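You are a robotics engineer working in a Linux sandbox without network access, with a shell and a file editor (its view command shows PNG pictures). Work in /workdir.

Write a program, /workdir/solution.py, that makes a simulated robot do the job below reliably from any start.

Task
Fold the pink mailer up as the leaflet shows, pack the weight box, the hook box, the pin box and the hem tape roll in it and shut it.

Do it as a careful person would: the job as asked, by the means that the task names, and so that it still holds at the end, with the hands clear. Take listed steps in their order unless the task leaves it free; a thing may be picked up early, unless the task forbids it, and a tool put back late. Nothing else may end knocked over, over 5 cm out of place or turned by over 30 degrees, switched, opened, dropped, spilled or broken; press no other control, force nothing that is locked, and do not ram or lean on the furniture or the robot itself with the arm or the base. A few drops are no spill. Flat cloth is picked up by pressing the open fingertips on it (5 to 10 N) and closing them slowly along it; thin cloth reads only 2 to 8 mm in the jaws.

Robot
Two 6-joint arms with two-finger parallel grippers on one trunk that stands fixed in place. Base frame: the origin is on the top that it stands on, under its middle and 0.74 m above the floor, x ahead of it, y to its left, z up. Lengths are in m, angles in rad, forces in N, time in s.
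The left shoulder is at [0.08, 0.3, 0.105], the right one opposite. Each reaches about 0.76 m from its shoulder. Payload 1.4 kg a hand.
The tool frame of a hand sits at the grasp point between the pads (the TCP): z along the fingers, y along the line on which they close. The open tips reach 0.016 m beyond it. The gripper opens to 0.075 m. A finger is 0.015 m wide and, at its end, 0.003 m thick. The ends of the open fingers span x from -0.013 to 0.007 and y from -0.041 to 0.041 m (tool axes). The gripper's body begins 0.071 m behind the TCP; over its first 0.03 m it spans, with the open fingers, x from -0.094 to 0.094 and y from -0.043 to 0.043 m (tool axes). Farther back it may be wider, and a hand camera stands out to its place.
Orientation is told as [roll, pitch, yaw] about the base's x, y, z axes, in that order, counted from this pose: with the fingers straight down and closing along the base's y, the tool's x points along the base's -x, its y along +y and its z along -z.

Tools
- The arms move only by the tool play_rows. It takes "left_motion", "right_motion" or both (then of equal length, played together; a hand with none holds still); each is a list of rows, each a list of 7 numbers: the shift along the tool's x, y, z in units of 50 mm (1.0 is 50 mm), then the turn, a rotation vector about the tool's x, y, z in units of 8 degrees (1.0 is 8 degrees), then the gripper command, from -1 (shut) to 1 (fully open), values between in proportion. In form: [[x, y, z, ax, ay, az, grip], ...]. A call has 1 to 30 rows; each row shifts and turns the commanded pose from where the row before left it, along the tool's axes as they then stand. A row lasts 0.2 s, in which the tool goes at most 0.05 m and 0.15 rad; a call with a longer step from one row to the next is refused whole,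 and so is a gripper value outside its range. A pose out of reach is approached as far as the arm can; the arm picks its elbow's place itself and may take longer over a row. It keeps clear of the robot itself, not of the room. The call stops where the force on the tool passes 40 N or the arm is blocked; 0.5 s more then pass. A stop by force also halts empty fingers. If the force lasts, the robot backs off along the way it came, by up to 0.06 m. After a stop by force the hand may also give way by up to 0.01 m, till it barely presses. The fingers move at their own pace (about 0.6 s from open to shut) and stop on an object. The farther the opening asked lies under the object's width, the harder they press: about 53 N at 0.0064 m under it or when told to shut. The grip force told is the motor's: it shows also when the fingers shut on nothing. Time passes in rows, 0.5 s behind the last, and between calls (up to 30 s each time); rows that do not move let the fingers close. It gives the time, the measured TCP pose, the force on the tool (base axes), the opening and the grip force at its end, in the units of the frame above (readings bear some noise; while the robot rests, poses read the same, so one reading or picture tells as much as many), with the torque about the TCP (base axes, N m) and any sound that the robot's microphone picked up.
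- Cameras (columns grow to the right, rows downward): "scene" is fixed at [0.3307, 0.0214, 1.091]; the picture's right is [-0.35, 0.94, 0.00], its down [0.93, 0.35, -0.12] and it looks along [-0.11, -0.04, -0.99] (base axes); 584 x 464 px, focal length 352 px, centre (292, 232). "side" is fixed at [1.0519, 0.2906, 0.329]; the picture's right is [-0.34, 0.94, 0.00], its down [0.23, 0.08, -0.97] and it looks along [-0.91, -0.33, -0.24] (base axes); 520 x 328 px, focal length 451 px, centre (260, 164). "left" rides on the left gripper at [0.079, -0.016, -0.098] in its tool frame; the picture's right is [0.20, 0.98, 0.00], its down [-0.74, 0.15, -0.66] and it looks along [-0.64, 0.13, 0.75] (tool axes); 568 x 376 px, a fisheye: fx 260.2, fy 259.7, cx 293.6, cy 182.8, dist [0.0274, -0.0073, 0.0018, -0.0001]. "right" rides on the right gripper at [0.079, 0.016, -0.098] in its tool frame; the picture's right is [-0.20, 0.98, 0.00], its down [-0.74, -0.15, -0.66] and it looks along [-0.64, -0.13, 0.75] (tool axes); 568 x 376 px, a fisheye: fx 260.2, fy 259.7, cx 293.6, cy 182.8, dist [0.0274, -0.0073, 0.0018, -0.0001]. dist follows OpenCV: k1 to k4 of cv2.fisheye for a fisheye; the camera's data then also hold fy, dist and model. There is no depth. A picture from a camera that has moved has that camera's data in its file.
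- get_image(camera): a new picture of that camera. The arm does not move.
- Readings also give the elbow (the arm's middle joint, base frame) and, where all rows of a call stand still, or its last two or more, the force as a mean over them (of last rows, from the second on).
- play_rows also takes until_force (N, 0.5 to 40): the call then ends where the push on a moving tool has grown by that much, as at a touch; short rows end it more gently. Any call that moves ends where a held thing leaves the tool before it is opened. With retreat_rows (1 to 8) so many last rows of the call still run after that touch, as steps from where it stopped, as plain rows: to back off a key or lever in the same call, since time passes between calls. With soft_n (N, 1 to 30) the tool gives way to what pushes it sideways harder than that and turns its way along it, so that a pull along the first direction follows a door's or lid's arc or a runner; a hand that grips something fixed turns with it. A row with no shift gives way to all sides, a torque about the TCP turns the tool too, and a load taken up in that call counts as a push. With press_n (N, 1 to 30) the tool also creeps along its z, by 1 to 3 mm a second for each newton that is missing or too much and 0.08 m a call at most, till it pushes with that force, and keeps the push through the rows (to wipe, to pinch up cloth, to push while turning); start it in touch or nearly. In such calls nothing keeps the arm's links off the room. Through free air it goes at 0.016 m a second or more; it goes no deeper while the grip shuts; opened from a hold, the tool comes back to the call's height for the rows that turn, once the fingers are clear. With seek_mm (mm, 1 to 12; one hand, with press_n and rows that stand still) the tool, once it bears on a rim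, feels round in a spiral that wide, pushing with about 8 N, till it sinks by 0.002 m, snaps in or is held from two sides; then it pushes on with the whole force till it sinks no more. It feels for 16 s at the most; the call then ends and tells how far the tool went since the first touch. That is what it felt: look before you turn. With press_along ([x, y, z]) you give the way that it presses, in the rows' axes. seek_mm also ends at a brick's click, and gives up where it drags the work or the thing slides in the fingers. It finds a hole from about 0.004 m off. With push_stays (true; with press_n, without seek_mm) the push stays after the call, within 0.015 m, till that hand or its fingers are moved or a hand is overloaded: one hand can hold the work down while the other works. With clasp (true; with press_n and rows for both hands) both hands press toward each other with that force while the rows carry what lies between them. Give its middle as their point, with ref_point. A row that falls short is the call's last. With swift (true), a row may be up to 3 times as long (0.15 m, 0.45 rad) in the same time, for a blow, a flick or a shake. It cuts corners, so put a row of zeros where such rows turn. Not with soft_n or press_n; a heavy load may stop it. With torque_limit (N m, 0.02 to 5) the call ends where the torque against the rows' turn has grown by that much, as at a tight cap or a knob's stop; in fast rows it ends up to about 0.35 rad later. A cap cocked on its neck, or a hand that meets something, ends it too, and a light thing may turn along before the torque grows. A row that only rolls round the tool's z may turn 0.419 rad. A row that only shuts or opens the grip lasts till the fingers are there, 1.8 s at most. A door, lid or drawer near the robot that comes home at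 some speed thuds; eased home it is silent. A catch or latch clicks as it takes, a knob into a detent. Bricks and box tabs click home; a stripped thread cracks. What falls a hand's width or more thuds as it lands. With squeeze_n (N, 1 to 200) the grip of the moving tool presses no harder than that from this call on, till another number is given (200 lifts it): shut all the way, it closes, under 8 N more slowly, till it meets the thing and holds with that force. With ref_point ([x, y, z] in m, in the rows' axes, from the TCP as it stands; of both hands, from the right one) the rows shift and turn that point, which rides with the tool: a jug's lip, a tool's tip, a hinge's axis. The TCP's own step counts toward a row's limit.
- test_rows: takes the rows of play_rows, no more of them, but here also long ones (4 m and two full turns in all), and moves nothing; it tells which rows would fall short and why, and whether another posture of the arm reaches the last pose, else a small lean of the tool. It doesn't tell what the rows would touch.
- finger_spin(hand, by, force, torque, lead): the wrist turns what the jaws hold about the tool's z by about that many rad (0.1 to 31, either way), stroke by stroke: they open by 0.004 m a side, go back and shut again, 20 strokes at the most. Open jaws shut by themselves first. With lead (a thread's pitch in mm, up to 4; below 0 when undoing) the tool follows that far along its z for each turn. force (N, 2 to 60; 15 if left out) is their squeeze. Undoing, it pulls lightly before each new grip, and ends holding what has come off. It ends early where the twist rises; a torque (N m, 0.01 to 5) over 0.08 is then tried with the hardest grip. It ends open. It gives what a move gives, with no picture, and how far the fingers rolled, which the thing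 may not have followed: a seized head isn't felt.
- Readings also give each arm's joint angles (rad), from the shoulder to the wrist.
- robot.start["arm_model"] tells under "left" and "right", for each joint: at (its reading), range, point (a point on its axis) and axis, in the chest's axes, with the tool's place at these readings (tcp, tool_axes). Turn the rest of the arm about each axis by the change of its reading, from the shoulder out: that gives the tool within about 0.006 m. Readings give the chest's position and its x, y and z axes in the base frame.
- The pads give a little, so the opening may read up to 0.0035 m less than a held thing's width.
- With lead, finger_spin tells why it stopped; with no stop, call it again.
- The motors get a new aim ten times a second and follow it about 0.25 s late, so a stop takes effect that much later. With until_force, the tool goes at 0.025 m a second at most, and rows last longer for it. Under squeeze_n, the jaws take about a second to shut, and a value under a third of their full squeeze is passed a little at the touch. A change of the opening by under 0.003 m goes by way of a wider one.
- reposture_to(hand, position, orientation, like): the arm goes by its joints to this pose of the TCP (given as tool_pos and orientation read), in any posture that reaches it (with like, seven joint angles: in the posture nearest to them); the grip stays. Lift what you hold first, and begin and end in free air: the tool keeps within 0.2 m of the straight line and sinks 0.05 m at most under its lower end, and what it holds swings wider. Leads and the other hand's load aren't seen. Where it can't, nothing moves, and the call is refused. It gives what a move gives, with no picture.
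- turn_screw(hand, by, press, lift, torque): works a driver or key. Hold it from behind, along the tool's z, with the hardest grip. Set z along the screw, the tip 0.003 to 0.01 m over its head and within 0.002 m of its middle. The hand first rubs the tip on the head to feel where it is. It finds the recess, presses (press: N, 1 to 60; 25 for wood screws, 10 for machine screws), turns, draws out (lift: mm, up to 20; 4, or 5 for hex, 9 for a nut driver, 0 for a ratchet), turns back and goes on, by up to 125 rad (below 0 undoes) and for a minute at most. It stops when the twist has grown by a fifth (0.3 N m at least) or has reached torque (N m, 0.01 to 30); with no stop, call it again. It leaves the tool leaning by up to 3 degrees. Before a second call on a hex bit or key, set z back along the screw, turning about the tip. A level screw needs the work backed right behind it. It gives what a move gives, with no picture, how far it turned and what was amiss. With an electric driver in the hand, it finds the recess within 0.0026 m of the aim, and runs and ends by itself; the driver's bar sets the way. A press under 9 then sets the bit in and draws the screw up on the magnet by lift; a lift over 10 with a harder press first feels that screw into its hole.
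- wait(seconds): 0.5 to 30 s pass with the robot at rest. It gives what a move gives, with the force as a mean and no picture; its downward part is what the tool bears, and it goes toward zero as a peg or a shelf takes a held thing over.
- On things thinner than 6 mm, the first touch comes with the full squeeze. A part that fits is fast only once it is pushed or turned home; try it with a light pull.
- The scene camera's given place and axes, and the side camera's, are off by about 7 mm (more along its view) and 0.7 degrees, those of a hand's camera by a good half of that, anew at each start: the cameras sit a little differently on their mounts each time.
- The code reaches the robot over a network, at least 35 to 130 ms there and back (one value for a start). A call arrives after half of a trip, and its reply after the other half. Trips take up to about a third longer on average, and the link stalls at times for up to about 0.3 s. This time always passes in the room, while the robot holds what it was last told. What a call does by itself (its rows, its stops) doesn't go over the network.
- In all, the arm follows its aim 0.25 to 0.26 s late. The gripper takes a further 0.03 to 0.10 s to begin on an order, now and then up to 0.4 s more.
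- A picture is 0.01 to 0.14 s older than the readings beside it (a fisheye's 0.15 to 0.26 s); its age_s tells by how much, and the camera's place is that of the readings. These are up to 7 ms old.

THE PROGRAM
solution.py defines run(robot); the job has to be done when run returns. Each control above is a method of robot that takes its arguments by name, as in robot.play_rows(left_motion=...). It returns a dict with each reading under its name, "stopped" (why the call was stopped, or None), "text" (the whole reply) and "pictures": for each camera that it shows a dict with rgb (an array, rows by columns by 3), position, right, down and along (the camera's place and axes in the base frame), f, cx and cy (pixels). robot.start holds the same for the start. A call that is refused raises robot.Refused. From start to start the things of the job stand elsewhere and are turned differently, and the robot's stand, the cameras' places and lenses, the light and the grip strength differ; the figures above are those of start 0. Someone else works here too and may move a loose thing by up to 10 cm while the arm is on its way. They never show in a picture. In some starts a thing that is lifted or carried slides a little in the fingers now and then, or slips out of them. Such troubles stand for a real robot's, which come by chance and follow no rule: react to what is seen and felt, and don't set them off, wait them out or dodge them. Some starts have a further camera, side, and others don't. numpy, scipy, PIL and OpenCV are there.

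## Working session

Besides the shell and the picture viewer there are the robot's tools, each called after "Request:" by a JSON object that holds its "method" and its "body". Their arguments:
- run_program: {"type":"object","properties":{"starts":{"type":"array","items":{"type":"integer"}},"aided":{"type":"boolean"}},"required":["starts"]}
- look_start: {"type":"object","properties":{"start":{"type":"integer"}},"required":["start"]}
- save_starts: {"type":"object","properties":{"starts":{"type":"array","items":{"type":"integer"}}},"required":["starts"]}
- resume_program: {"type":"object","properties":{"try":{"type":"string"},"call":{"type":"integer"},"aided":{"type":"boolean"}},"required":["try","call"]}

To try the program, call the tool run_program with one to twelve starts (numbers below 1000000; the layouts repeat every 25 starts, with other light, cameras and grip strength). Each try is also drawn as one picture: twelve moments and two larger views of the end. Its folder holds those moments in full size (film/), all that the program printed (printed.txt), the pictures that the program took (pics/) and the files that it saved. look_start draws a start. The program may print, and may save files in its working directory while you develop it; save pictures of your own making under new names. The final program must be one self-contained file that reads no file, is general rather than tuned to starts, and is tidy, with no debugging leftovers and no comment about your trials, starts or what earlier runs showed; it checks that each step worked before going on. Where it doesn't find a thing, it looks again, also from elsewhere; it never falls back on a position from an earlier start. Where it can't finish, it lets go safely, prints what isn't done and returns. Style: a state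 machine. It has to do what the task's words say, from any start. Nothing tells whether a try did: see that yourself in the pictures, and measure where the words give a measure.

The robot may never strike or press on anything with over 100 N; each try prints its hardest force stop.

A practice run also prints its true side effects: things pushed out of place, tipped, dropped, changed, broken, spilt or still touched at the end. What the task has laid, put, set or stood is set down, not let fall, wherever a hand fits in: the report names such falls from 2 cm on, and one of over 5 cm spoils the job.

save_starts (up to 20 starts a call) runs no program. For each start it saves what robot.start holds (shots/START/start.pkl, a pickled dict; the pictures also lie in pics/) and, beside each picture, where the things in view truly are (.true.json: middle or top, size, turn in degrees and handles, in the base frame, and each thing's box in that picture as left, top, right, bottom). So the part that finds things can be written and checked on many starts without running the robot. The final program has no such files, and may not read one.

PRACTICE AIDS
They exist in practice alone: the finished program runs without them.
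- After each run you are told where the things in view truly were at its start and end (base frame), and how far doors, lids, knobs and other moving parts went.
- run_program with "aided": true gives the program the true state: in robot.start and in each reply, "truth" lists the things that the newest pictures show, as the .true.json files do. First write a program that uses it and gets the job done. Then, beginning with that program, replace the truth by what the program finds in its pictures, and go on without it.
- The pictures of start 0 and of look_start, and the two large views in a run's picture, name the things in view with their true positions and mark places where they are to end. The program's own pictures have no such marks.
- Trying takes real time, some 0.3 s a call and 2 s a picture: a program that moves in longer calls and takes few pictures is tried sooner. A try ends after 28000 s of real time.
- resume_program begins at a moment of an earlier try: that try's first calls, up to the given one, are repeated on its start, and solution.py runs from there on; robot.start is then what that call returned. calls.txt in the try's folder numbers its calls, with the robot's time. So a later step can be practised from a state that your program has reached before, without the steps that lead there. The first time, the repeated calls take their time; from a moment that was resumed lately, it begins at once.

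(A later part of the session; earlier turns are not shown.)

```bash
cd /workdir/src; cat > oo.sh <<'EOF'
#!/bin/bash
# oo.sh RUN start... : compact out.txt
r=$1; shift
for n in "$@"; do echo "== $n"; cat /workdir/runs/${r}_start$n/out.txt | grep -vE "^   (stroke|press|way|legs|hold|grip|backstop|carry|seen)" | sed -E "s/ +/ /g; s/\[ /[/g; s/ \]/]/g; s/ t=[0-9]+\]/]/; s/ tilt 0//; s/([0-9])\.[0-9]?([] ])/\1\2/g; s/'[a-z]+': -?([0-9]|1[0-4])(, |\})/\2/g; s/\{(, )*/{/; s/(, )+/,/g; s/\{\} //; s/'//g" | grep -vE "^ \[[0-9]+\] (\{.*\} )?\[[-0-9,]+\] -?[0-9]+ (tilt 1 )?$" | awk '/^[a-z]/{printf "\n%s",$0;next} /^ @/{printf " @%s",$3;next} {printf " |%s",$0}' | sed -E 's/ +/ /g; s/fold (in|up) the //; s/station [0-9]+ /st /g' | cut -c1-${W:-600}; echo; done
EOF
chmod +x oo.sh; ./oo.sh 067 31 26 34 47
```

```text
== 31

survey the table @0 | gauge [1 1] -0 edges 24 0.83 [0,1,0,0,1,3] [0,-1,2,-1,0,0] | spot 42 weight box scene [2 -5] 0.91 [446 144 5] | spot 42 hook box scene [1 -4] 0.84 [385 62 5] | spot 42 pin box scene [1 -5] 0.95 [508 97 5]
front wall @42 | [78] [232,-104] 45 fw=93 lfe=-36 rfe=-36
back wall @78 | st 60 [195 45] 245 [17,27] | [87] [233,-105] 46 fw=103 | [96] [197,40] -115 fw=93 | [113] [197,40] -115 bw=75 lid=-26
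right front ear @113 | st 25 [280 5] 275 [14,0] | [122] [200,39] -114 tilt 1 fw=84 bw=71 | [136] [278,6] -85 rfe=93
right back ear @136 | st 32 [279 6] 275 [32,0] | [145] [279,6] -85 bw=64 rbe=81
left front ear @145 | st 18 [278 7] 275 [18,0] | [167] [279,6] -85 lfe=82
left back ear @167 | st 43 [250 -75] 270 [35,0] | [181] [246,-77] -89 tilt 2 lbe=80
roll in the left wall @181 | st 41 [250 -65] 240 [24,4] | [202] [254,-67] -120 bw=89 | ! 221 stopped in row 11 (left hand): the force on the tool passed its limit at 40 N (the readings are from after the stop); the commanded pose is now the measured one [stopped in row 11 (left hand): the force on the tool passed its limit at 40 N (the readings are from after the stop); the commanded pose is now the measured one] | in [fold_flap,run,move,play] | the arm was held up: stopped in row 11 (left hand): the force on the tool passed its limit at 40 N (the readings are from after the stop); the command
roll in the left wall @233 | st 35 [257 -74] 238 [23,11] | [236] OFF [-0 -4] 0 [258,-78] -122 | [240] OFF [-1 -4] 0 [259,-74] -121 | [244] OFF [-2 -4] -0 {lwt: 43,liw: 31} [259,-74] -121 bw=90 | ! 251 stopped in row 8 (left hand): the held thing left the tool; the commanded pose is now the measured one [stopped in row 8 (left hand): the held thing left the tool; the commanded pose is now the measured one] | [268] {lwt: 56,liw: 29} [275,-87] -129 tilt 1 fw=91 lfe=88 low=38 lwt=18 liw=73 rbe=75 |LEFT [roll in the left wall] | [268] END [275,-87] -129 tilt 1 fw=91 bw=90 lid=-25 lfe=88 lbe=85 low=

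== 26

survey the table @0 | gauge [7 1] -0 edges 33 0.64 [0,0,0,-1,1,0] [-1,-1,1,-2,1,1] | spot 43 weight box scene [-3 2] 0.79 [402 50 5] | spot 43 hook box scene [-3 4] 0.87 [501 76 5] | spot 43 pin box scene [-3 3] 0.93 [383 125 5] | spot 43 hem tape roll scene [-4 3] 0.94 [481 153 5]
front wall @43 | [90] [192,-139] 44 fw=93 lfe=-37 rfe=-37
back wall @90 | st 82 [235 25] 230 [16,30] | [99] [196,-144] 45 fw=103 | [108] [240,11] -131 fw=93 | [116] OFF [3 -2] 0 [240,11] -131 | [124] [237,18] -128 fw=89 bw=73 lid=-13
right front ear @124 | st 24 [220 -115] 290 [10,3] | [138] [216,-114] -69 bw=69 | [148] [216,-114] -69 rfe=90
right back ear @148 | st 39 [221 -113] 290 [39,0] | [157] [215,-114] -69 bw=59 rbe=79
left front ear @157 | st 21 [250 -55] 270 [13,0] | [190] [245,-58] -90 lfe=88
left back ear @190 | st 42 [230 -95] 285 [32,0] | [195] [227,-91] -74 tilt 1 fw=84 | [204] [224,-96] -75 lbe=83
roll in the left wall @204 | st 64 [270 -65] 240 [28,22] | [224] [267,-66] -118 tilt 2 bw=87 rbe=84 | ! 235 stopped in row 2 (left hand): the held thing left the tool; the commanded pose is now the measured one [stopped in row 2 (left hand): the held thing left the tool; the commanded pose is now the measured one] | ! 242 None [heard: click,click] | [246] [254,-66] -113 lbe=90 low=90 lwt=90 liw=89 llw=5 rfe=78 rbe=88
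roll in the right wall @246 | st 41 [310 50] 300 [26,0] | [250] [254,-66] -113 rbe=79 | [297] {riw: -64} [312,62] -58 tilt 1 rfe=90 row=90 rwt=70 riw=109
roll in the right wall @297 | st 23 [317 59] 301 [23,0] |LEFT [roll in the right wall] | [324] END [314,63] -58 tilt 1 fw=86 bw=87 lid=-13 lfe=90 lbe=90 low=90 lwt=91 liw=90 llw=5 rfe=90 rbe=90 row=90 rwt=70 riw=108 | [(weig,[-182,134,14],0),(hook,[-200,235,15],0),(pin ,[-258,120,14],0),(hem ,[-277,220,15],0)]

== 34

survey the table @0 | gauge [-0 4] -0 edges 31 1.11 [0,0,1,0,-1,-1] [0,0,1,0,1,5]
front wall @42 | [111] [190,-146] 47 fw=88 lfe=-17 rfe=-17
back wall @111 | st 112 [235 5] 230 [19,27] | [120] [196,-154] 47 fw=104 | [125] [243,-27] -133 tilt 1 fw=97 | [129] [242,-27] -133 fw=88 | [145] [241,-24] -133 bw=70 lid=-13
right front ear @145 | st 19 [240 -15] 290 [9,0] | [160] [238,-16] -69 tilt 1 bw=64 | [183] [242,-15] -69 rfe=92
right back ear @183 | st 51 [190 45] 285 [35,1] | [197] [189,43] -74 bw=60 rbe=80
left front ear @197 | st 31 [230 -15] 285 [20,0] | [224] [234,-18] -76 lfe=86
left back ear @224 | st 59 [210 -135] 285 [46,1] | [229] [208,-135] -73 tilt 2 fw=83 | [238] [207,-137] -74 tilt 1 bw=53 lbe=80
roll in the left wall @238 | st 133 [270 -45] 255 [48,30] | [272] [265,-50] -104 bw=88 | ! 283 stopped in row 2 (left hand): the held thing left the tool; the commanded pose is now the measured one [stopped in row 2 (left hand): the held thing left the tool; the commanded pose is now the measured one] | [302] OFF [-1 -15] 0 {liw: 56,low: 31} [282,-46] -111 low=38 liw=64 rfe=80
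roll in the left wall @302 | st 103 [190 -65] 255 [46,45] | [306] {liw: 60,lwt: 53,low: 26} [282,-45] -111 lwt=53 | [310] {liw: 64,lwt: 56,low: 26} [282,-45] -111 bw=71 llw=8 | [336] {liw: 62,lwt: 47,} [188,-70] -103 bw=88 | ! 340 stopped in row 4 (left hand): the held thing left the tool; the commanded pose is now the measured one [stopped in row 4 (left hand): the held thing left the tool; the commanded pose is now the measured one] | ! 355 None [heard: click,click] | [359] [188,-71] -103 lbe=90 low=90 lwt=92 liw=88
roll in the right wall @359 | st 44 [230 50] 300 [29,1] | [367] [188,-71] -103 fw=88 | ! 397 None [heard: click,click] | [401] [231,52] -60 rfe=90 rbe=90 row=90 rwt=81 riw=99
set the box near the tray @401 | st 93 [245 -100] 240 [0,22,5,1,49]
pack the weight box @410 | spot 413 weight box left False 0 [-392 -28 5] | in [pack,transfer,transfer,approach] | the weight box is no longer where it was
pack the weight box @423 | spot 426 weight box left [2 7] 0.82 [-391 -33 5] | spot 428 weight box left [9 5] 1 [-391 -33 5]
pack the hook box @435 | spot 437 hook box left False 0 [-472 -96 5] | in [pack,transfer,transfer,approach] | the hook box is no longer where it was
pack the hook box @447 | spot 450 hook box left False 0.21 [-472 -95 5] | spot 453 hook box left [3 7] 1.05 [-472 -95 5]
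push the first two boxes back @460
pack the pin box @467 | spot 470 pin box left False 0.34 [-344 -93 5] | in [pack,transfer,transfer,approach] | the pin box is no longer where it was
pack the pin box @480 | spot 483 pin box left [2 3] 1.07 [-344 -93 5] | spot 485 pin box left [3 5] 1.04 [-344 -93 5]
pack the hem tape roll @492 | spot 494 hem tape roll left False 0.19 [-424 -159 5] | in [pack,transfer,transfer,approach] | the hem tape roll is no longer where it was
pack the hem tape roll @504 | spot 507 hem tape roll left False 0.24 [-424 -156 5] | spot 510 hem tape roll left [2 8] 0.92 [-424 -156 5]
set the box between the arms @517 | st 106 [210 40] 285 [63,30,0,0]
fold the right lid wing @534 | [554] [211,40] -77 rlw=14 | [560] [206,42] -80 rlw=69 | [568] [206,42] -80 tf=4 rlw=125 | [578] [206,42] -79 rlw=87
fold the left lid wing @578 | [582] [204,40] -78 lid=-6 | [604] [202,39] -78 llw=29 | [608] [202,39] -78 llw=83 | [614] [202,39] -78 llw=126 | [624] [202,39] -78 llw=87
fold the tuck flap @624 | [628] [202,39] -78 lid=-5 | [639] [201,41] -78 lid=13 tf=47
shut the lid @639 | [646] [201,41] -78 lid=43 tf=70 | [666] [192,38] -78 lid=91 tf=89 |LEFT [] | [666] END [192,38] -78 fw=87 bw=91 lid=91 tf=89 lfe=90 lbe=90 low=90 lwt=90 liw=90 llw=89 rfe=90 rbe=90 row=90 rwt=81 riw=98 rlw=89 | [(weig,[-40,33,12],0),(hook,[41,32,13],0),(pin ,[-33,-27,12],0),(hem ,[36,-27,13],0)]

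== 47

survey the table @0 | gauge [-0 -5] -0 edges 31 0.89 [-1,-1,1,-1,0,-2] [-1,1,0,1,1,-3] | spot 42 hook box scene [-5 -0] 0.82 [518 136 5] | spot 42 hem tape roll scene [-4 0] 0.96 [495 211 5]
front wall @42 | [88] [298,-32] 45 fw=90 lfe=-26 rfe=-26
back wall @88 | st 61 [175 -75] 245 [30,21] | [97] [298,-33] 45 fw=102 | [107] [213,-71] -172 fw=90 | [116] [213,-72] -173 fw=86 | [120] {rfe: 16} [179,-75] -115 rfe=-42 | [140] [167,-57] -102 bw=64 rlw=6
right front ear @140 | st 25 [280 5] 275 [14,0] | [162] [279,12] -84 tilt 1 rfe=89
right back ear @162 | st 30 [276 6] 275 [30,0] | [172] [279,13] -84 tilt 1 bw=50 rbe=74
left front ear @172 | st 17 [277 8] 275 [17,0] | [194] [280,13] -84 lfe=87
left back ear @194 | st 39 [279 8] 275 [39,0] | [203] [280,13] -85 lbe=84
roll in the left wall @203 | st 35 [250 -45] 240 [21,1] | [215] [256,-37] -118 lid=-47 | [223] [261,-39] -121 bw=88 | ! 240 None [heard: click,click] | [244] OFF [11 11] -2 [261,-20] -116 tilt 7 lbe=90 low=90 lwt=86 liw=94 rbe=84
roll in the right wall @244 | st 34 [270 -10] 300 [24,0] | [248] OFF [-8 16] -0 [254,-37] -118 tilt 4 rbe=74 | [252] OFF [-18 34] -0 [252,-43] -107 tilt 45 | [295] OFF [-3 4] -0 {riw: 16,rfe: 19} [271,1] -59 bw=84 rfe=71 riw=4
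roll in the right wall @295 | st 22 [271 0] 300 [22,0] | [299] {riw: 17,} [272,1] -59 rwt=93 | [328] OFF [-3 5] -0 {rfe: 21} [273,0] -59 fw=91 |LEFT [roll in the right wall] | [328] END [273,0] -59 fw=91 bw=84 lid=-50 lfe=90 lbe=90 low=90 lwt=84 liw=96 rfe=68 rbe=72 rwt=93 riw=6 rlw=4 | [(weig,[-255,366,14],0),(hook,[-308,453,15],0),(pin ,[-322,326,14],0),(hem ,[-375,413,15],0)]
```

```bash
cd /workdir/src; python3 tl.py 067_36 230 252 bw,low,lwt,liw,lbe,lfe lr; echo; python3 tl.py 067_33 241 268 bw,low,lwt,liw,lbe,lfe lr
```

```text
231 235 -10 -121  bw=88 lfe=86? lbe=77 low=0? lwt=-0? liw=-0? | l -304 -58 194 (2 1 -2) F 0 0 2 g0 | r 99 21 25 (-1 -1 1) F 0 0 -7 g2  
232 235 -10 -121  bw=88 lfe=86? lbe=77? low=0? lwt=-0 liw=-0 | l -257 8 80 (2 1 -2) F 1 2 -1 g0 | r 99 21 25 (-1 -2 1) F 0 0 -7 g2  
235 234 -11 -121 t10 bw=88 lfe=86? lbe=77? low=0? lwt=-0 liw=-0 | l -258 10 79 (2 1 -1) F 2 2 -2 g0 | r 101 22 24 (-1 -1 2) F 1 0 -4 g2  
236 234 -11 -121 t10 bw=88 lfe=86? lbe=77? low=0? lwt=-0 liw=-0 | l -261 9 27 (1 2 -1) F 0 1 -1 g0 | r 101 21 24 (-1 -1 2) F 1 0 -4 g2  
237 234 -11 -121 t10 bw=88 lfe=86? lbe=77? low=0 lwt=-0 liw=-0 | l -220 9 21 (0 2 2) F 1 1 -1 g0 | r 102 21 24 (-1 -1 2) F 1 0 -4 g2  
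238 235 -11 -120 t7 bw=77 lfe=86? lbe=77? low=8 lwt=5 liw=4 | l -218 13 22 (1 1 2) F 2 1 0 g0 | r 98 30 37 (-1 -2 2) F 0 -1 -1 g2  
239 231 -12 -119 t6 bw=76 lfe=86? lbe=77 low=32 lwt=9 liw=8 | l -189 19 76 (2 1 1) F 3 1 0 g0 | r 96 31 37 (-2 -2 2) F 0 -1 -1 g2  
240 228 -12 -118 t3 bw=73 lfe=86 lbe=80 low=65 lwt=6 liw=6 | l -146 22 91 (0 2 1) F 3 1 -2 g20 | r 96 32 37 (-2 -2 2) F 0 -1 -1 g2  
241 223 -13 -115 t1 bw=70 lfe=88 lbe=85 low=78 lwt=5 liw=4 | l -134 32 69 (1 2 0) F 4 1 -3 g58 | r 94 31 37 (-2 -2 2) F 0 -1 -1 g2  
242 219 -22 -113  bw=70? lfe=103 lbe=93 low=91 lwt=9 liw=6 | l -112 31 61 (1 4 1) F 5 2 -2 g62 | r 92 27 35 (-9 -4 2) F -1 -1 -5 g2  
243 216 -26 -112  bw=70? lfe=90 lbe=90 low=90 lwt=69 liw=9 | l -96 31 62 (1 -8 -7) F 2 0 -3 g58 | r 90 20 24 (-12 -4 2) F -1 -1 -6 g2  
244 218 -23 -112  bw=88 lfe=90 lbe=90 low=90 lwt=98 liw=28 | l -86 28 41 (-7 6 3) F -1 0 -5 g47 | r 91 20 25 (-10 -4 2) F -1 -2 -2 g2  
245 218 -21 -113  bw=88 lfe=90 lbe=90 low=90 lwt=99 liw=50 | l -87 27 23 (-7 7 4) F -1 1 -6 g40 | r 91 22 26 (-9 -4 2) F -1 -2 0 g2  
246 218 -20 -113  bw=88 lfe=90 lbe=90 low=90 lwt=99 liw=61 | l -91 19 10 (-6 4 4) F -1 0 -1 g37 | r 91 23 25 (-8 -4 2) F -1 -2 0 g2  
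247 222 -17 -115  bw=87 lfe=90 lbe=90 low=90 lwt=71 liw=109 | l -97 18 12 (4 -1 2) F 1 -1 1 g9 | r 94 22 26 (-6 -3 2) F 0 -1 0 g2  
248 222 -16 -115  bw=87 lfe=90 lbe=90 low=90 lwt=72 liw=108 | l -98 19 12 (2 -1 0) F 0 0 1 g9 | r 93 22 26 (-5 -3 2) F 0 -1 0 g2  
249 222 -15 -115  bw=87 lfe=90 lbe=90 low=90 lwt=72 liw=108 | l -97 19 12 (2 0 1) F 0 0 1 g9 | r 94 22 26 (-5 -2 2) F 0 -1 0 g2  
250 222 -15 -115  bw=87 lfe=90 lbe=90 low=90 lwt=76 liw=103 | l -96 19 13 (1 -1 -1) F 0 0 0 g24 | r 94 22 26 (-5 -2 2) F 0 -1 0 g2  
251 222 -15 -115  bw=87? lfe=90 lbe=90 low=90 lwt=81 liw=98 | l -96 15 69 (1 3 -4) F 1 3 -18 g6 | r 94 22 26 (-5 -2 2) F 0 -1 0 g2 click, click 
252 222 -15 -115  bw=87? lfe=90 lbe=90 low=90 lwt=81 liw=98 | l -98 5 92 (2 1 0) F 0 -1 3 g6 | r 94 22 26 (-5 -2 2) F 0 -1 0 g2  

242 259 -138 -74 t1 bw=85 lfe=87? lbe=87 low=1? lwt=-0? liw=-0? | l -374 203 193 (0 -1 -2) F -1 -1 3 g0 | r 98 52 27 (1 -8 -6) F 0 1 -10 g2  
243 259 -138 -74 t1 bw=85 lfe=87? lbe=87? low=1? lwt=-0 liw=-0 | l -253 33 78 (-1 -1 0) F -3 0 3 g0 | r 98 52 27 (0 -8 -6) F 0 1 -10 g2  
246 263 -136 -78 t11 bw=90 lfe=87? lbe=87? low=1? lwt=-0 liw=-0 | l -253 -12 79 (0 -1 -1) F 3 -1 -2 g0 | r 102 52 21 (-1 -5 0) F 0 -1 -6 g2  
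247 263 -136 -78 t11 bw=90 lfe=87? lbe=87? low=1? lwt=-0 liw=-0 | l -257 -13 25 (0 -1 1) F -3 0 3 g0 | r 102 52 21 (-2 -5 0) F 0 -1 -6 g2  
248 263 -136 -78 t11 bw=90 lfe=87? lbe=87? low=0 lwt=-0 liw=-0 | l -218 -11 22 (0 1 1) F 5 0 -2 g0 | r 102 52 21 (-2 -5 0) F 0 -1 -6 g2  
249 260 -137 -77 t10 bw=75 lfe=87? lbe=87? low=9 lwt=5 liw=4 | l -216 -5 22 (0 1 2) F 2 0 0 g0 | r 97 61 32 (-1 -4 3) F 0 -1 -3 g2  
250 257 -143 -75 t10 bw=75 lfe=87 lbe=87? low=30 lwt=10 liw=9 | l -189 7 76 (1 2 1) F 1 0 0 g0 | r 96 62 33 (-3 -3 2) F 0 0 -3 g2  
251 255 -150 -73 t10 bw=75 lfe=87 lbe=87 low=59 lwt=7 liw=6 | l -154 17 88 (3 2 3) F 6 0 -2 g20 | r 94 62 33 (-5 -3 2) F -1 0 -3 g2  
252 250 -159 -68 t3 bw=68 lfe=87 lbe=87 low=70 lwt=4 liw=3 | l -146 38 60 (5 1 8) F 8 0 -5 g58 | r 94 62 33 (-7 -3 2) F -1 0 -3 g2  
253 250 -164 -67  bw=69 lfe=94 lbe=91 low=91 lwt=8 liw=4 | l -118 38 56 (4 3 6) F 7 1 -4 g61 | r 93 61 30 (-10 -3 2) F -2 0 -2 g2  
254 253 -170 -65  bw=85 lfe=102 lbe=98 low=91 lwt=79 liw=8 | l -98 39 59 (0 2 -3) F 2 1 -3 g59 | r 92 53 27 (-14 -5 -6) F -2 1 -10 g2  
255 252 -167 -64 t1 bw=85 lfe=90 lbe=91 low=90 lwt=93 liw=39 | l -87 40 42 (-10 3 3) F -1 0 -2 g47 | r 93 53 28 (-11 -7 -6) F -2 0 -6 g2  
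256 252 -166 -65 t2 bw=85 lfe=90 lbe=90 low=89 lwt=94 liw=60 | l -90 38 23 (-10 3 4) F -1 0 -2 g40 | r 92 55 28 (-10 -7 -5) F -1 0 -4 g2  
257 252 -165 -65 t2 bw=85 lfe=90 lbe=90 low=89 lwt=93 liw=68 | l -90 37 12 (-10 5 2) F -1 0 -2 g37 | r 93 54 28 (-10 -7 -5) F -1 0 -4 g2  
258 251 -158 -68  bw=85? lfe=90 lbe=90 low=90 lwt=69 liw=110 | l -95 37 12 (0 -3 2) F 0 -1 2 g11 | r 95 53 28 (-7 -4 -5) F -1 1 -6 g2  
259 251 -158 -68  bw=85? lfe=90 lbe=90 low=90 lwt=69 liw=110 | l -96 40 12 (1 -3 0) F 0 0 0 g11 | r 94 53 28 (-7 -4 -5) F -1 1 -6 g2  
260 251 -158 -68  bw=85? lfe=90 lbe=90 low=90 lwt=71 liw=109 | l -96 38 12 (1 -1 0) F 0 0 -1 g11 | r 94 53 28 (-7 -4 -5) F -1 1 -6 g2  
261 251 -157 -68  bw=85? lfe=90 lbe=89 low=89 lwt=70 liw=98 | l -91 38 12 (-3 -1 0) F 0 0 -1 g24 | r 94 53 28 (-6 -4 -5) F -1 1 -5 g2  
262 249 -150 -69  bw=85? lfe=90 lbe=90 low=90 lwt=65 liw=64 | l -93 36 74 (7 -2 -9) F 2 1 -17 g4 | r 95 54 28 (-1 -4 -5) F 0 1 -6 g2  
263 249 -151 -68 t1 bw=85? lfe=87 lbe=87 low=51 lwt=51 liw=62 | l -91 22 91 (1 -3 -2) F 0 -1 0 g4 | r 96 53 28 (-1 -4 -5) F 0 1 -5 g2  
264 256 -152 -70  bw=85? lfe=87 lbe=79 low=42 lwt=74 liw=42 | l -101 -2 65 (8 27 -51) F 9 12 -27 g38 | r 94 53 29 (-5 -7 -6) F -1 0 -5 g2  
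265 267 -147 -74 t1 bw=85? lfe=134 lbe=90 low=16 lwt=82 liw=99 | l -96 5 16 (4 1 -2) F 1 2 -4 g6 | r 95 53 29 (-8 -13 -6) F -1 -1 -4 g2  
266 267 -147 -74  bw=85? lfe=133 lbe=90 low=16 lwt=80 liw=100 | l -97 5 17 (1 0 -1) F 0 0 0 g3 | r 95 52 29 (-7 -12 -7) F -1 0 -4 g2  
267 266 -146 -74  bw=85? lfe=132 lbe=90 low=16 lwt=80 liw=100 | l -96 6 17 (1 0 -1) F 0 0 -1 g3 | r 96 52 29 (-7 -12 -6) F -1 0 -5 g2  
268 263 -142 -75  bw=85? lfe=139 lbe=90 low=8 lwt=76 liw=99 | l -87 6 17 (-3 0 -1) F -1 0 0 g24 | r 96 52 28 (-3 -8 -5) F 0 0 -5 g2  
```

```bash
cd /workdir/src; python3 tl.py 067_29 215 243 bw,low,lwt,liw,lbe,lfe lr; echo; python3 tl.py 067_31 198 222 bw,low,lwt,liw,lbe,lfe lr
```

```text
216 258 -72 -121  bw=89 lfe=87? lbe=79 low=0? lwt=-0? liw=-0? | l -347 -108 188 (0 1 4) F 0 -1 2 g0 | r 102 23 24 (-2 0 2) F 0 0 -5 g2  
217 258 -72 -121  bw=89 lfe=87? lbe=79? low=0? lwt=-0 liw=-0 | l -256 2 75 (1 2 3) F 1 1 0 g0 | r 102 23 24 (-2 0 2) F 0 0 -5 g2  
220 256 -75 -122 t10 bw=89 lfe=87? lbe=79? low=0? lwt=-0 liw=-0 | l -259 7 76 (0 2 2) F 1 0 0 g0 | r 105 24 23 (-5 1 2) F -1 0 -9 g2  
221 256 -75 -122 t10 bw=89 lfe=87? lbe=79? low=0? lwt=-0 liw=-0 | l -262 10 24 (-1 -1 2) F -1 -1 1 g0 | r 105 24 23 (-5 1 2) F -1 0 -9 g2  
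222 256 -75 -122 t10 bw=89 lfe=87? lbe=79? low=0 lwt=-0 liw=-0 | l -222 10 19 (0 0 4) F 0 0 0 g0 | r 105 24 23 (-5 1 2) F -1 0 -9 g2  
223 258 -75 -121 t12 bw=82 lfe=87? lbe=79? low=6 lwt=4 liw=3 | l -219 11 20 (0 1 4) F 1 0 0 g0 | r 102 32 35 (-5 -1 4) F 0 -1 0 g2  
224 252 -76 -118 t9 bw=79 lfe=87? lbe=79 low=29 lwt=9 liw=8 | l -189 23 72 (0 3 5) F 1 -1 0 g0 | r 100 32 35 (-5 -1 4) F 0 -1 0 g2  
225 243 -78 -114 t8 bw=78 lfe=87 lbe=81 low=60 lwt=5 liw=4 | l -148 38 86 (-2 3 5) F 1 0 0 g20 | r 97 32 35 (-6 0 4) F 0 -1 0 g2  
226 229 -82 -108 t7 bw=77 lfe=87? lbe=84 low=72 lwt=4 liw=3 | l -138 63 66 (-1 2 3) F 1 0 -2 g57 | r 93 34 34 (-6 1 4) F 0 -1 0 g2  
227 229 -85 -108 t2 bw=77? lfe=95 lbe=92 low=91 lwt=5 liw=2 | l -115 57 57 (3 1 4) F 4 0 -3 g61 | r 92 30 33 (-9 1 3) F -1 0 -3 g2  
228 227 -95 -109  bw=85 lfe=95? lbe=126 low=92 lwt=69 liw=5 | l -115 54 59 (14 -4 -4) F 9 4 -10 g59 | r 89 26 27 (-18 -2 0) F -2 -1 -7 g2  
229 227 -95 -109 t1 bw=85 lfe=95? lbe=121 low=92 lwt=89 liw=-0 | l -110 55 66 (6 -5 -21) F 6 6 -16 g46 | r 89 27 27 (-18 -3 0) F -2 -2 -1 g2  
230 228 -95 -109 t1 bw=85 lfe=95? lbe=117 low=92 lwt=83 liw=11 | l -93 70 66 (-14 -20 -38) F 3 6 -17 g41 | r 90 26 28 (-18 -3 0) F -2 -2 0 g2  
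231 231 -93 -111 t2 bw=85 lfe=95? lbe=114 low=91 lwt=84 liw=11 | l -91 73 61 (-16 -28 -47) F 4 6 -18 g38 | r 91 26 28 (-18 -2 0) F -2 -2 0 g2  
232 235 -90 -114  bw=82 lfe=95? lbe=109 low=89 lwt=82 liw=10 | l -92 72 66 (-13 -35 -52) F 3 5 -14 g16 | r 94 27 29 (-17 -2 -1) F -2 -1 -1 g2  
233 236 -89 -114  bw=82 lfe=95? lbe=110 low=89 lwt=82 liw=9 | l -93 74 68 (2 -2 -2) F 0 -2 2 g16 | r 94 27 29 (-16 -2 -1) F -2 -1 -2 g2  
234 236 -89 -114  bw=82 lfe=95? lbe=110 low=89 lwt=82 liw=8 | l -92 73 69 (1 -2 -3) F 0 -1 1 g16 | r 94 26 29 (-16 -2 -1) F -2 -1 -1 g2  
235 237 -87 -114  bw=82 lfe=95? lbe=92 low=88 lwt=77 liw=5 | l -92 74 71 (4 -3 -5) F 1 0 0 g25 | r 94 27 29 (-14 -2 -1) F -2 -1 -1 g2  
236 236 -84 -114  bw=81 lfe=95? lbe=87 low=76 lwt=85 liw=11 | l -99 70 64 (13 3 1) F 3 4 -16 g7 | r 94 28 30 (-11 -2 -2) F -1 -1 -2 g2  
237 229 -80 -109 t2 bw=81 lfe=95? lbe=86 low=75 lwt=86 liw=8 | l -96 72 74 (13 -5 11) F 0 -6 7 g7 | r 92 27 30 (-6 0 -2) F -1 0 -2 g2  
238 230 -83 -112  bw=80 lfe=95? lbe=102 low=86 lwt=80 liw=10 | l -98 75 65 (0 -28 -51) F 6 10 -18 g37 | r 94 29 30 (-12 1 -2) F -2 0 -3 g2  
239 234 -83 -114  bw=80 lfe=95? lbe=88 low=79 lwt=77 liw=20 | l -95 73 66 (-4 -32 -52) F 5 8 -17 g10 | r 94 28 30 (-12 1 -2) F -2 0 -3 g2  
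240 235 -80 -114  bw=80 lfe=95? lbe=87 low=76 lwt=80 liw=12 | l -96 75 70 (4 -2 -4) F 1 0 0 g2 | r 95 29 30 (-9 0 -2) F -1 0 -3 g2  
241 235 -80 -114  bw=80 lfe=95? lbe=87 low=77 lwt=79 liw=12 | l -98 76 70 (6 -3 -4) F 1 0 1 g2 | r 95 29 30 (-9 0 -2) F -1 0 -3 g2  
242 236 -79 -114  bw=80 lfe=95? lbe=89 low=87 lwt=65 liw=10 | l -94 77 73 (4 -4 -7) F 1 0 0 g24 | r 95 28 30 (-8 0 -2) F -1 0 -3 g2  
243 234 -78 -113  bw=80 lfe=95? lbe=85 low=70 lwt=69 liw=11 | l -90 79 74 (1 -3 -9) F 2 4 -17 g5 | r 95 29 30 (-7 0 -2) F -1 0 -2 g2  

199 254 -66 -120  bw=89 lfe=82? lbe=80 low=0? lwt=-0? liw=-0? | l -346 -95 190 (2 0 3) F 0 -2 4 g0 | r 103 22 24 (-2 1 3) F 0 0 -5 g2  
200 255 -66 -120  bw=89 lfe=82? lbe=80? low=0? lwt=-0 liw=-0 | l -256 8 78 (2 1 0) F 1 2 -1 g0 | r 104 21 24 (-2 1 3) F 0 0 -5 g2  
203 254 -68 -121 t9 bw=89 lfe=82? lbe=80? low=0? lwt=-0 liw=-0 | l -259 8 78 (3 -1 0) F 1 1 -1 g0 | r 108 23 22 (-4 1 4) F 0 0 -6 g2  
204 254 -68 -121 t9 bw=89 lfe=82? lbe=80? low=0? lwt=-0 liw=-0 | l -262 8 24 (2 -1 2) F 0 1 0 g0 | r 108 23 22 (-4 1 4) F 0 0 -6 g2  
205 254 -68 -121 t9 bw=89 lfe=82? lbe=80? low=0 lwt=-0 liw=-0 | l -222 9 19 (2 -2 4) F 1 1 -1 g0 | r 108 23 22 (-4 1 4) F 0 0 -6 g2  
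206 255 -68 -120 t9 bw=79 lfe=82? lbe=80? low=6 lwt=4 liw=3 | l -219 11 20 (1 0 4) F 1 1 -1 g0 | r 103 31 36 (-3 0 2) F 0 0 0 g2  
207 249 -69 -118 t7 bw=78 lfe=82? lbe=80? low=27 lwt=10 liw=9 | l -189 20 71 (2 2 6) F 2 1 -1 g0 | r 101 33 36 (-3 0 2) F 0 0 0 g2  
208 244 -70 -115 t7 bw=77 lfe=84 lbe=80 low=60 lwt=7 liw=6 | l -147 30 89 (0 1 3) F 2 1 -1 g20 | r 99 32 36 (-3 0 2) F 0 0 0 g2  
209 231 -73 -109 t5 bw=77? lfe=86 lbe=83 low=71 lwt=4 liw=3 | l -137 54 67 (1 2 2) F 3 0 -3 g58 | r 95 32 36 (-3 1 2) F 0 0 -1 g2  
210 231 -76 -109 t1 bw=77? lfe=92 lbe=91 low=90 lwt=5 liw=3 | l -110 47 58 (1 2 3) F 4 1 -3 g61 | r 95 30 34 (-6 0 2) F -1 0 -4 g2  
211 228 -85 -109  bw=77? lfe=92 lbe=96 low=91 lwt=73 liw=7 | l -102 49 62 (5 -4 -7) F 7 4 -9 g59 | r 92 22 24 (-14 0 3) F -1 -1 -4 g2  
212 229 -74 -109  bw=88 lfe=90 lbe=90 low=90 lwt=92 liw=48 | l -84 44 37 (-4 4 8) F -2 -1 -2 g47 | r 94 24 25 (-6 1 2) F -1 -1 0 g2  
213 229 -71 -110  bw=86 lfe=90 lbe=90 low=89 lwt=97 liw=60 | l -85 40 17 (-4 8 10) F -1 0 -3 g41 | r 96 26 26 (-5 2 2) F 0 -1 1 g2  
214 230 -70 -110  bw=86 lfe=90 lbe=90 low=89 lwt=98 liw=64 | l -85 39 9 (-4 9 5) F 0 2 -5 g38 | r 97 25 26 (-4 2 2) F 0 -1 1 g2  
215 230 -70 -110  bw=86 lfe=90 lbe=90 low=90 lwt=71 liw=104 | l -89 42 11 (0 5 3) F 0 2 -2 g16 | r 97 25 27 (-4 3 2) F 0 0 1 g2  
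216 230 -70 -111  bw=86 lfe=90 lbe=90 low=90 lwt=71 liw=104 | l -91 41 11 (1 -1 0) F 0 0 -2 g17 | r 96 26 27 (-4 3 2) F 0 0 1 g2  
217 230 -70 -111  bw=86 lfe=90 lbe=90 low=90 lwt=71 liw=104 | l -91 42 11 (2 -1 0) F 0 0 -2 g17 | r 96 26 27 (-4 3 2) F 0 0 1 g2  
218 231 -68 -111  bw=86 lfe=90 lbe=90 low=89 lwt=74 liw=96 | l -89 42 11 (1 -2 0) F 0 0 -1 g24 | r 98 25 27 (-4 3 1) F 0 0 1 g2  
219 228 -69 -110  bw=86? lfe=91 lbe=93 low=56 lwt=50 liw=68 | l -85 45 73 (-3 -1 -8) F 1 3 -17 g6 | r 96 25 27 (-4 4 1) F 0 0 0 g2  
220 228 -69 -110  bw=86? lfe=84 lbe=83 low=50 lwt=52 liw=61 | l -94 29 86 (1 -1 3) F -1 -2 5 g6 | r 96 25 27 (-4 4 1) F 0 0 1 g2  
221 258 -78 -122 t1 bw=86? lfe=84 lbe=85 low=52 lwt=55 liw=63 | l -83 47 78 (-7 -47 -64) F 2 6 -15 g37 | r 103 24 28 (-10 -6 0) F -1 -2 1 g2  STOP
222 258 -77 -122 t1 bw=86? lfe=84 lbe=85 low=50 lwt=55 liw=63 | l -82 46 77 (1 1 1) F 0 2 -2 g61 | r 103 24 28 (0 0 0) F 0 0 0 g2  
```

```bash
cd /workdir/src; cat /tmp/f1.py; python3 tl.py 067_26 281 294 bw,fw,row,rwt,riw,rbe,rfe r; echo;  python3 tl.py 067_26 312 321 bw,fw,row,rwt,riw,rbe,rfe r; echo; python3 tl.py 067_26 228 243 bw,low,lwt,liw,lbe,lfe l; echo;  python3 tl.py 067_36 286 301 bw,fw,row,rwt,riw,rbe,rfe r
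```

```text
__name__='x'; exec(open('/workdir/src/tl.py').read())
for run in sys.argv[1:]:
    L=load(run)
    for k,e in enumerate(L):
        if e['name']!='play_rows': continue
        st=e['state']; 
        for s in SIDES:
            told=unplain(st['rig']['told'][s])
            if abs(told.gap-5)<.01 and abs(told.push[2]+12)<.1:
                print(run,s,e['n'])
                for j in (-9,-8,-7,-6,-5,-2,-1,0):
                    x=L[k+j]; _,rig,m,t=state_of(x); A=x['angles']; o,w,i=[A[n] for n in flap_parts(s)]
                    foot=98+65.5*cosd(o)+7*cosd(o+w)+66.7*cosd(o+w+i); z=1.5+65.5*sind(o)+7*sind(o+w)+66.7*sind(o+w+i)
                    print(f"   {o:.1f} {w:.1f} {i:.1f} tab {foot:.1f} {z:.1f} tip",(m.frame.local(rig.pose(s)(TIP))*[END[s],1,1]).round(),'g%.1f'%rig.gap(s),x['r'].get('heard',''))
281 318 63 -60 t1 fw=86? bw=87? rfe=90 rbe=90 row=90 rwt=70 riw=110 | r 93 -1 8 (-8 9 6) F -1 3 -4 g9  
282 318 63 -60 t1 fw=86? bw=87? rfe=90 rbe=90 row=90 rwt=70 riw=110 | r 95 -1 8 (-1 0 0) F 0 1 -3 g9  
283 318 63 -60 t1 fw=86? bw=87? rfe=90 rbe=90 row=90 rwt=70 riw=110 | r 95 -1 8 (-2 0 0) F 0 1 -3 g9  
284 319 62 -60 t1 fw=86? bw=87? rfe=90 rbe=90 row=90 rwt=70 riw=109 | r 92 -1 8 (0 0 0) F 0 1 -3 g24  
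285 320 61 -59 t1 fw=86? bw=87? rfe=90 rbe=90 row=90 rwt=70 riw=109 | r 89 -4 70 (2 1 -5) F 0 3 -17 g6  
286 320 61 -59 t1 fw=86? bw=87? rfe=90 rbe=90 row=90 rwt=69 riw=109 | r 89 -21 87 (1 1 3) F 0 -2 3 g6  
287 321 61 -59 t1 fw=86? bw=87? rfe=89 rbe=89 row=88 rwt=70 riw=83 | r 82 0 11 (0 5 3) F -1 2 -2 g38  
288 320 63 -59 t1 fw=86? bw=87? rfe=90 rbe=90 row=90 rwt=70 riw=110 | r 94 0 9 (-10 5 5) F -2 1 -2 g9  
289 320 63 -59 t1 fw=86? bw=87? rfe=90 rbe=90 row=90 rwt=70 riw=110 | r 95 0 9 (-1 0 0) F 0 0 -2 g9  
290 320 63 -59 t1 fw=86? bw=87? rfe=90 rbe=90 row=90 rwt=70 riw=110 | r 95 0 9 (-2 0 0) F 0 1 -2 g9  
291 320 62 -59 t1 fw=86? bw=87? rfe=90 rbe=90 row=90 rwt=70 riw=109 | r 94 1 9 (-1 0 0) F 0 1 -2 g24  
292 321 62 -59 t1 fw=86? bw=87? rfe=90 rbe=90 row=90 rwt=70 riw=109 | r 90 -3 71 (2 3 -6) F 0 4 -18 g6  
293 321 62 -59 t1 fw=86? bw=87? rfe=90 rbe=90 row=90 rwt=70 riw=109 | r 89 -19 86 (2 2 4) F 0 -1 3 g6  
294 321 61 -59 t1 fw=86 bw=87? rfe=90 rbe=90? row=90 rwt=70 riw=109 | r 80 -40 72 (3 1 2) F 0 0 1 g37  

312 322 62 -59 t1 fw=86? bw=87? rfe=90 rbe=90 row=90 rwt=70 riw=109 | r 88 -4 71 (2 2 -6) F 0 4 -18 g6  
313 322 62 -59 t1 fw=86? bw=87? rfe=90 rbe=90 row=90 rwt=70 riw=109 | r 88 -20 87 (2 2 3) F 0 -1 3 g6  
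314 323 61 -59 t1 fw=86? bw=87? rfe=89 rbe=89 row=88 rwt=70 riw=84 | r 80 4 11 (0 5 3) F 0 1 -1 g37  
315 322 63 -59 t1 fw=86? bw=87? rfe=90 rbe=90 row=90 rwt=70 riw=110 | r 91 4 9 (-8 5 5) F -2 1 -2 g9  
316 322 63 -59 t1 fw=86? bw=87? rfe=90 rbe=90 row=90 rwt=71 riw=110 | r 93 3 9 (-2 0 0) F 0 1 -2 g9  
317 322 63 -59 t1 fw=86? bw=87? rfe=90 rbe=90 row=90 rwt=71 riw=109 | r 93 3 9 (-2 0 0) F 0 1 -2 g9  
318 322 63 -59 t1 fw=86? bw=87? rfe=90 rbe=90 row=90 rwt=70 riw=108 | r 93 3 9 (-1 0 0) F 0 1 -2 g24  
319 323 62 -59 t1 fw=86? bw=87? rfe=90 rbe=90 row=90 rwt=70 riw=108 | r 88 0 71 (1 3 -6) F 0 4 -18 g6  
320 323 62 -59 t1 fw=86? bw=87? rfe=90 rbe=90 row=90 rwt=70 riw=108 | r 88 -15 87 (2 1 3) F 0 -2 3 g5  
321 323 62 -59 t1 fw=86 bw=87? rfe=90 rbe=90? row=90 rwt=70 riw=108 | r 81 -39 71 (3 3 4) F 0 -1 1 g38  

228 277 -72 -121 t12 bw=83 lfe=88? lbe=83? low=6 lwt=4 liw=3 | l -220 -3 21 (1 1 3) F 1 1 -1 g0  
229 269 -74 -117 t10 bw=81 lfe=88? lbe=83? low=28 lwt=10 liw=9 | l -190 15 72 (0 4 5) F 1 0 0 g0  
230 262 -75 -114 t10 bw=80 lfe=88 lbe=83 low=59 lwt=6 liw=5 | l -150 27 88 (0 3 4) F 2 1 -1 g20  
231 246 -80 -107 t7 bw=77 lfe=88? lbe=83 low=68 lwt=5 liw=4 | l -142 57 66 (1 3 3) F 3 1 -2 g58  
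232 245 -81 -107 t3 bw=77? lfe=90 lbe=90 low=90 lwt=4 liw=3 | l -112 51 58 (0 3 3) F 3 0 -2 g61  
233 245 -88 -107  bw=77? lfe=93 lbe=97 low=91 lwt=69 liw=8 | l -103 50 58 (6 -2 -3) F 5 2 -6 g59  
234 246 -86 -107  bw=77? lfe=90 lbe=90 low=90 lwt=96 liw=60 | l -105 47 44 (7 1 1) F 1 0 -6 g48  
235 256 -82 -114  bw=77? lfe=89 lbe=89 low=88 lwt=90 liw=55 | l -100 46 47 (1 -17 -19) F 1 1 -9 g39  STOP
236 255 -71 -111  bw=87 lfe=90 lbe=90 low=89 lwt=98 liw=62 | l -90 21 11 (4 17 16) F 0 0 -3 g40  
237 258 -68 -112  bw=87 lfe=90 lbe=90 low=89 lwt=97 liw=62 | l -86 20 4 (1 15 10) F 0 2 -6 g37  
238 261 -67 -114  bw=87 lfe=90 lbe=90 low=90 lwt=76 liw=104 | l -95 19 6 (11 10 8) F 1 2 -3 g10  
239 261 -66 -114  bw=87 lfe=90 lbe=90 low=90 lwt=76 liw=104 | l -96 20 5 (2 0 0) F 0 0 -1 g9  
240 261 -66 -114  bw=87 lfe=90 lbe=90 low=90 lwt=76 liw=104 | l -95 20 5 (2 0 0) F 0 0 -1 g9  
241 261 -66 -114  bw=87 lfe=90 lbe=90 low=90 lwt=79 liw=100 | l -96 19 5 (2 1 1) F 0 0 -1 g24  
242 261 -66 -114  bw=87? lfe=90 lbe=90 low=90 lwt=90 liw=89 | l -98 13 67 (4 6 -2) F 1 4 -17 g5 click, click 
243 261 -66 -114  bw=87? lfe=90 lbe=90 low=90 lwt=90 liw=89 | l -99 -3 84 (5 6 6) F 0 -1 4 g5  

286 226 55 -59  fw=86? bw=87? rfe=92 rbe=90 row=90 rwt=98 riw=32 | r 78 3 36 (2 10 9) F 0 2 -6 g47  
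287 227 54 -59  fw=86? bw=87? rfe=91 rbe=90 row=90 rwt=98 riw=51 | r 80 2 18 (2 10 9) F 1 1 -4 g40  
288 227 53 -60  fw=86? bw=87? rfe=90 rbe=90 row=89 rwt=98 riw=56 | r 81 2 6 (2 12 8) F 0 2 -5 g38  
289 227 56 -59  fw=86? bw=87? rfe=90 rbe=90 row=90 rwt=70 riw=110 | r 94 1 9 (-8 10 5) F -1 3 -4 g9  
290 227 56 -59  fw=86? bw=87? rfe=90 rbe=90 row=90 rwt=70 riw=110 | r 95 2 9 (-2 0 0) F 0 0 0 g9  
291 227 56 -59  fw=86? bw=87? rfe=90 rbe=90 row=90 rwt=71 riw=110 | r 96 2 9 (-2 0 0) F 0 0 0 g9  
292 228 55 -59  fw=86? bw=87? rfe=90 rbe=90 row=90 rwt=70 riw=109 | r 93 2 10 (-1 -1 -1) F 0 0 0 g24  
293 228 54 -59  fw=86? bw=87? rfe=90 rbe=90 row=90 rwt=70 riw=109 | r 92 0 71 (-1 2 -6) F -1 4 -18 g5  
294 228 54 -59  fw=86? bw=87? rfe=90 rbe=90 row=90 rwt=70 riw=109 | r 94 -16 88 (-3 1 2) F 0 -2 4 g5  
295 228 53 -59  fw=86? bw=87? rfe=90 rbe=90 row=90 rwt=70 riw=109 | r 84 9 11 (-2 3 3) F 0 1 -2 g37  
296 227 55 -59  fw=86? bw=87? rfe=90 rbe=90 row=90 rwt=70 riw=110 | r 93 8 10 (-9 4 4) F -2 2 -4 g9  
297 227 55 -59  fw=86? bw=87? rfe=90 rbe=90 row=90 rwt=71 riw=109 | r 96 8 10 (-3 0 0) F 0 1 -2 g9  
298 227 55 -59  fw=86? bw=87? rfe=90 rbe=90 row=90 rwt=72 riw=108 | r 95 8 10 (-2 0 0) F 0 1 -2 g9  
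299 228 54 -59  fw=86? bw=87? rfe=90 rbe=90 row=90 rwt=75 riw=105 | r 94 8 10 (-2 0 0) F 0 1 -2 g24  
300 228 53 -59  fw=86? bw=87? rfe=90 rbe=90 row=90 rwt=81 riw=99 | r 92 6 70 (-1 2 -5) F 0 4 -18 g4 click, click 
301 228 53 -59  fw=86? bw=87? rfe=90 rbe=90 row=90 rwt=81 riw=99 | r 92 -11 88 (-2 1 2) F 0 -2 4 g4  
```

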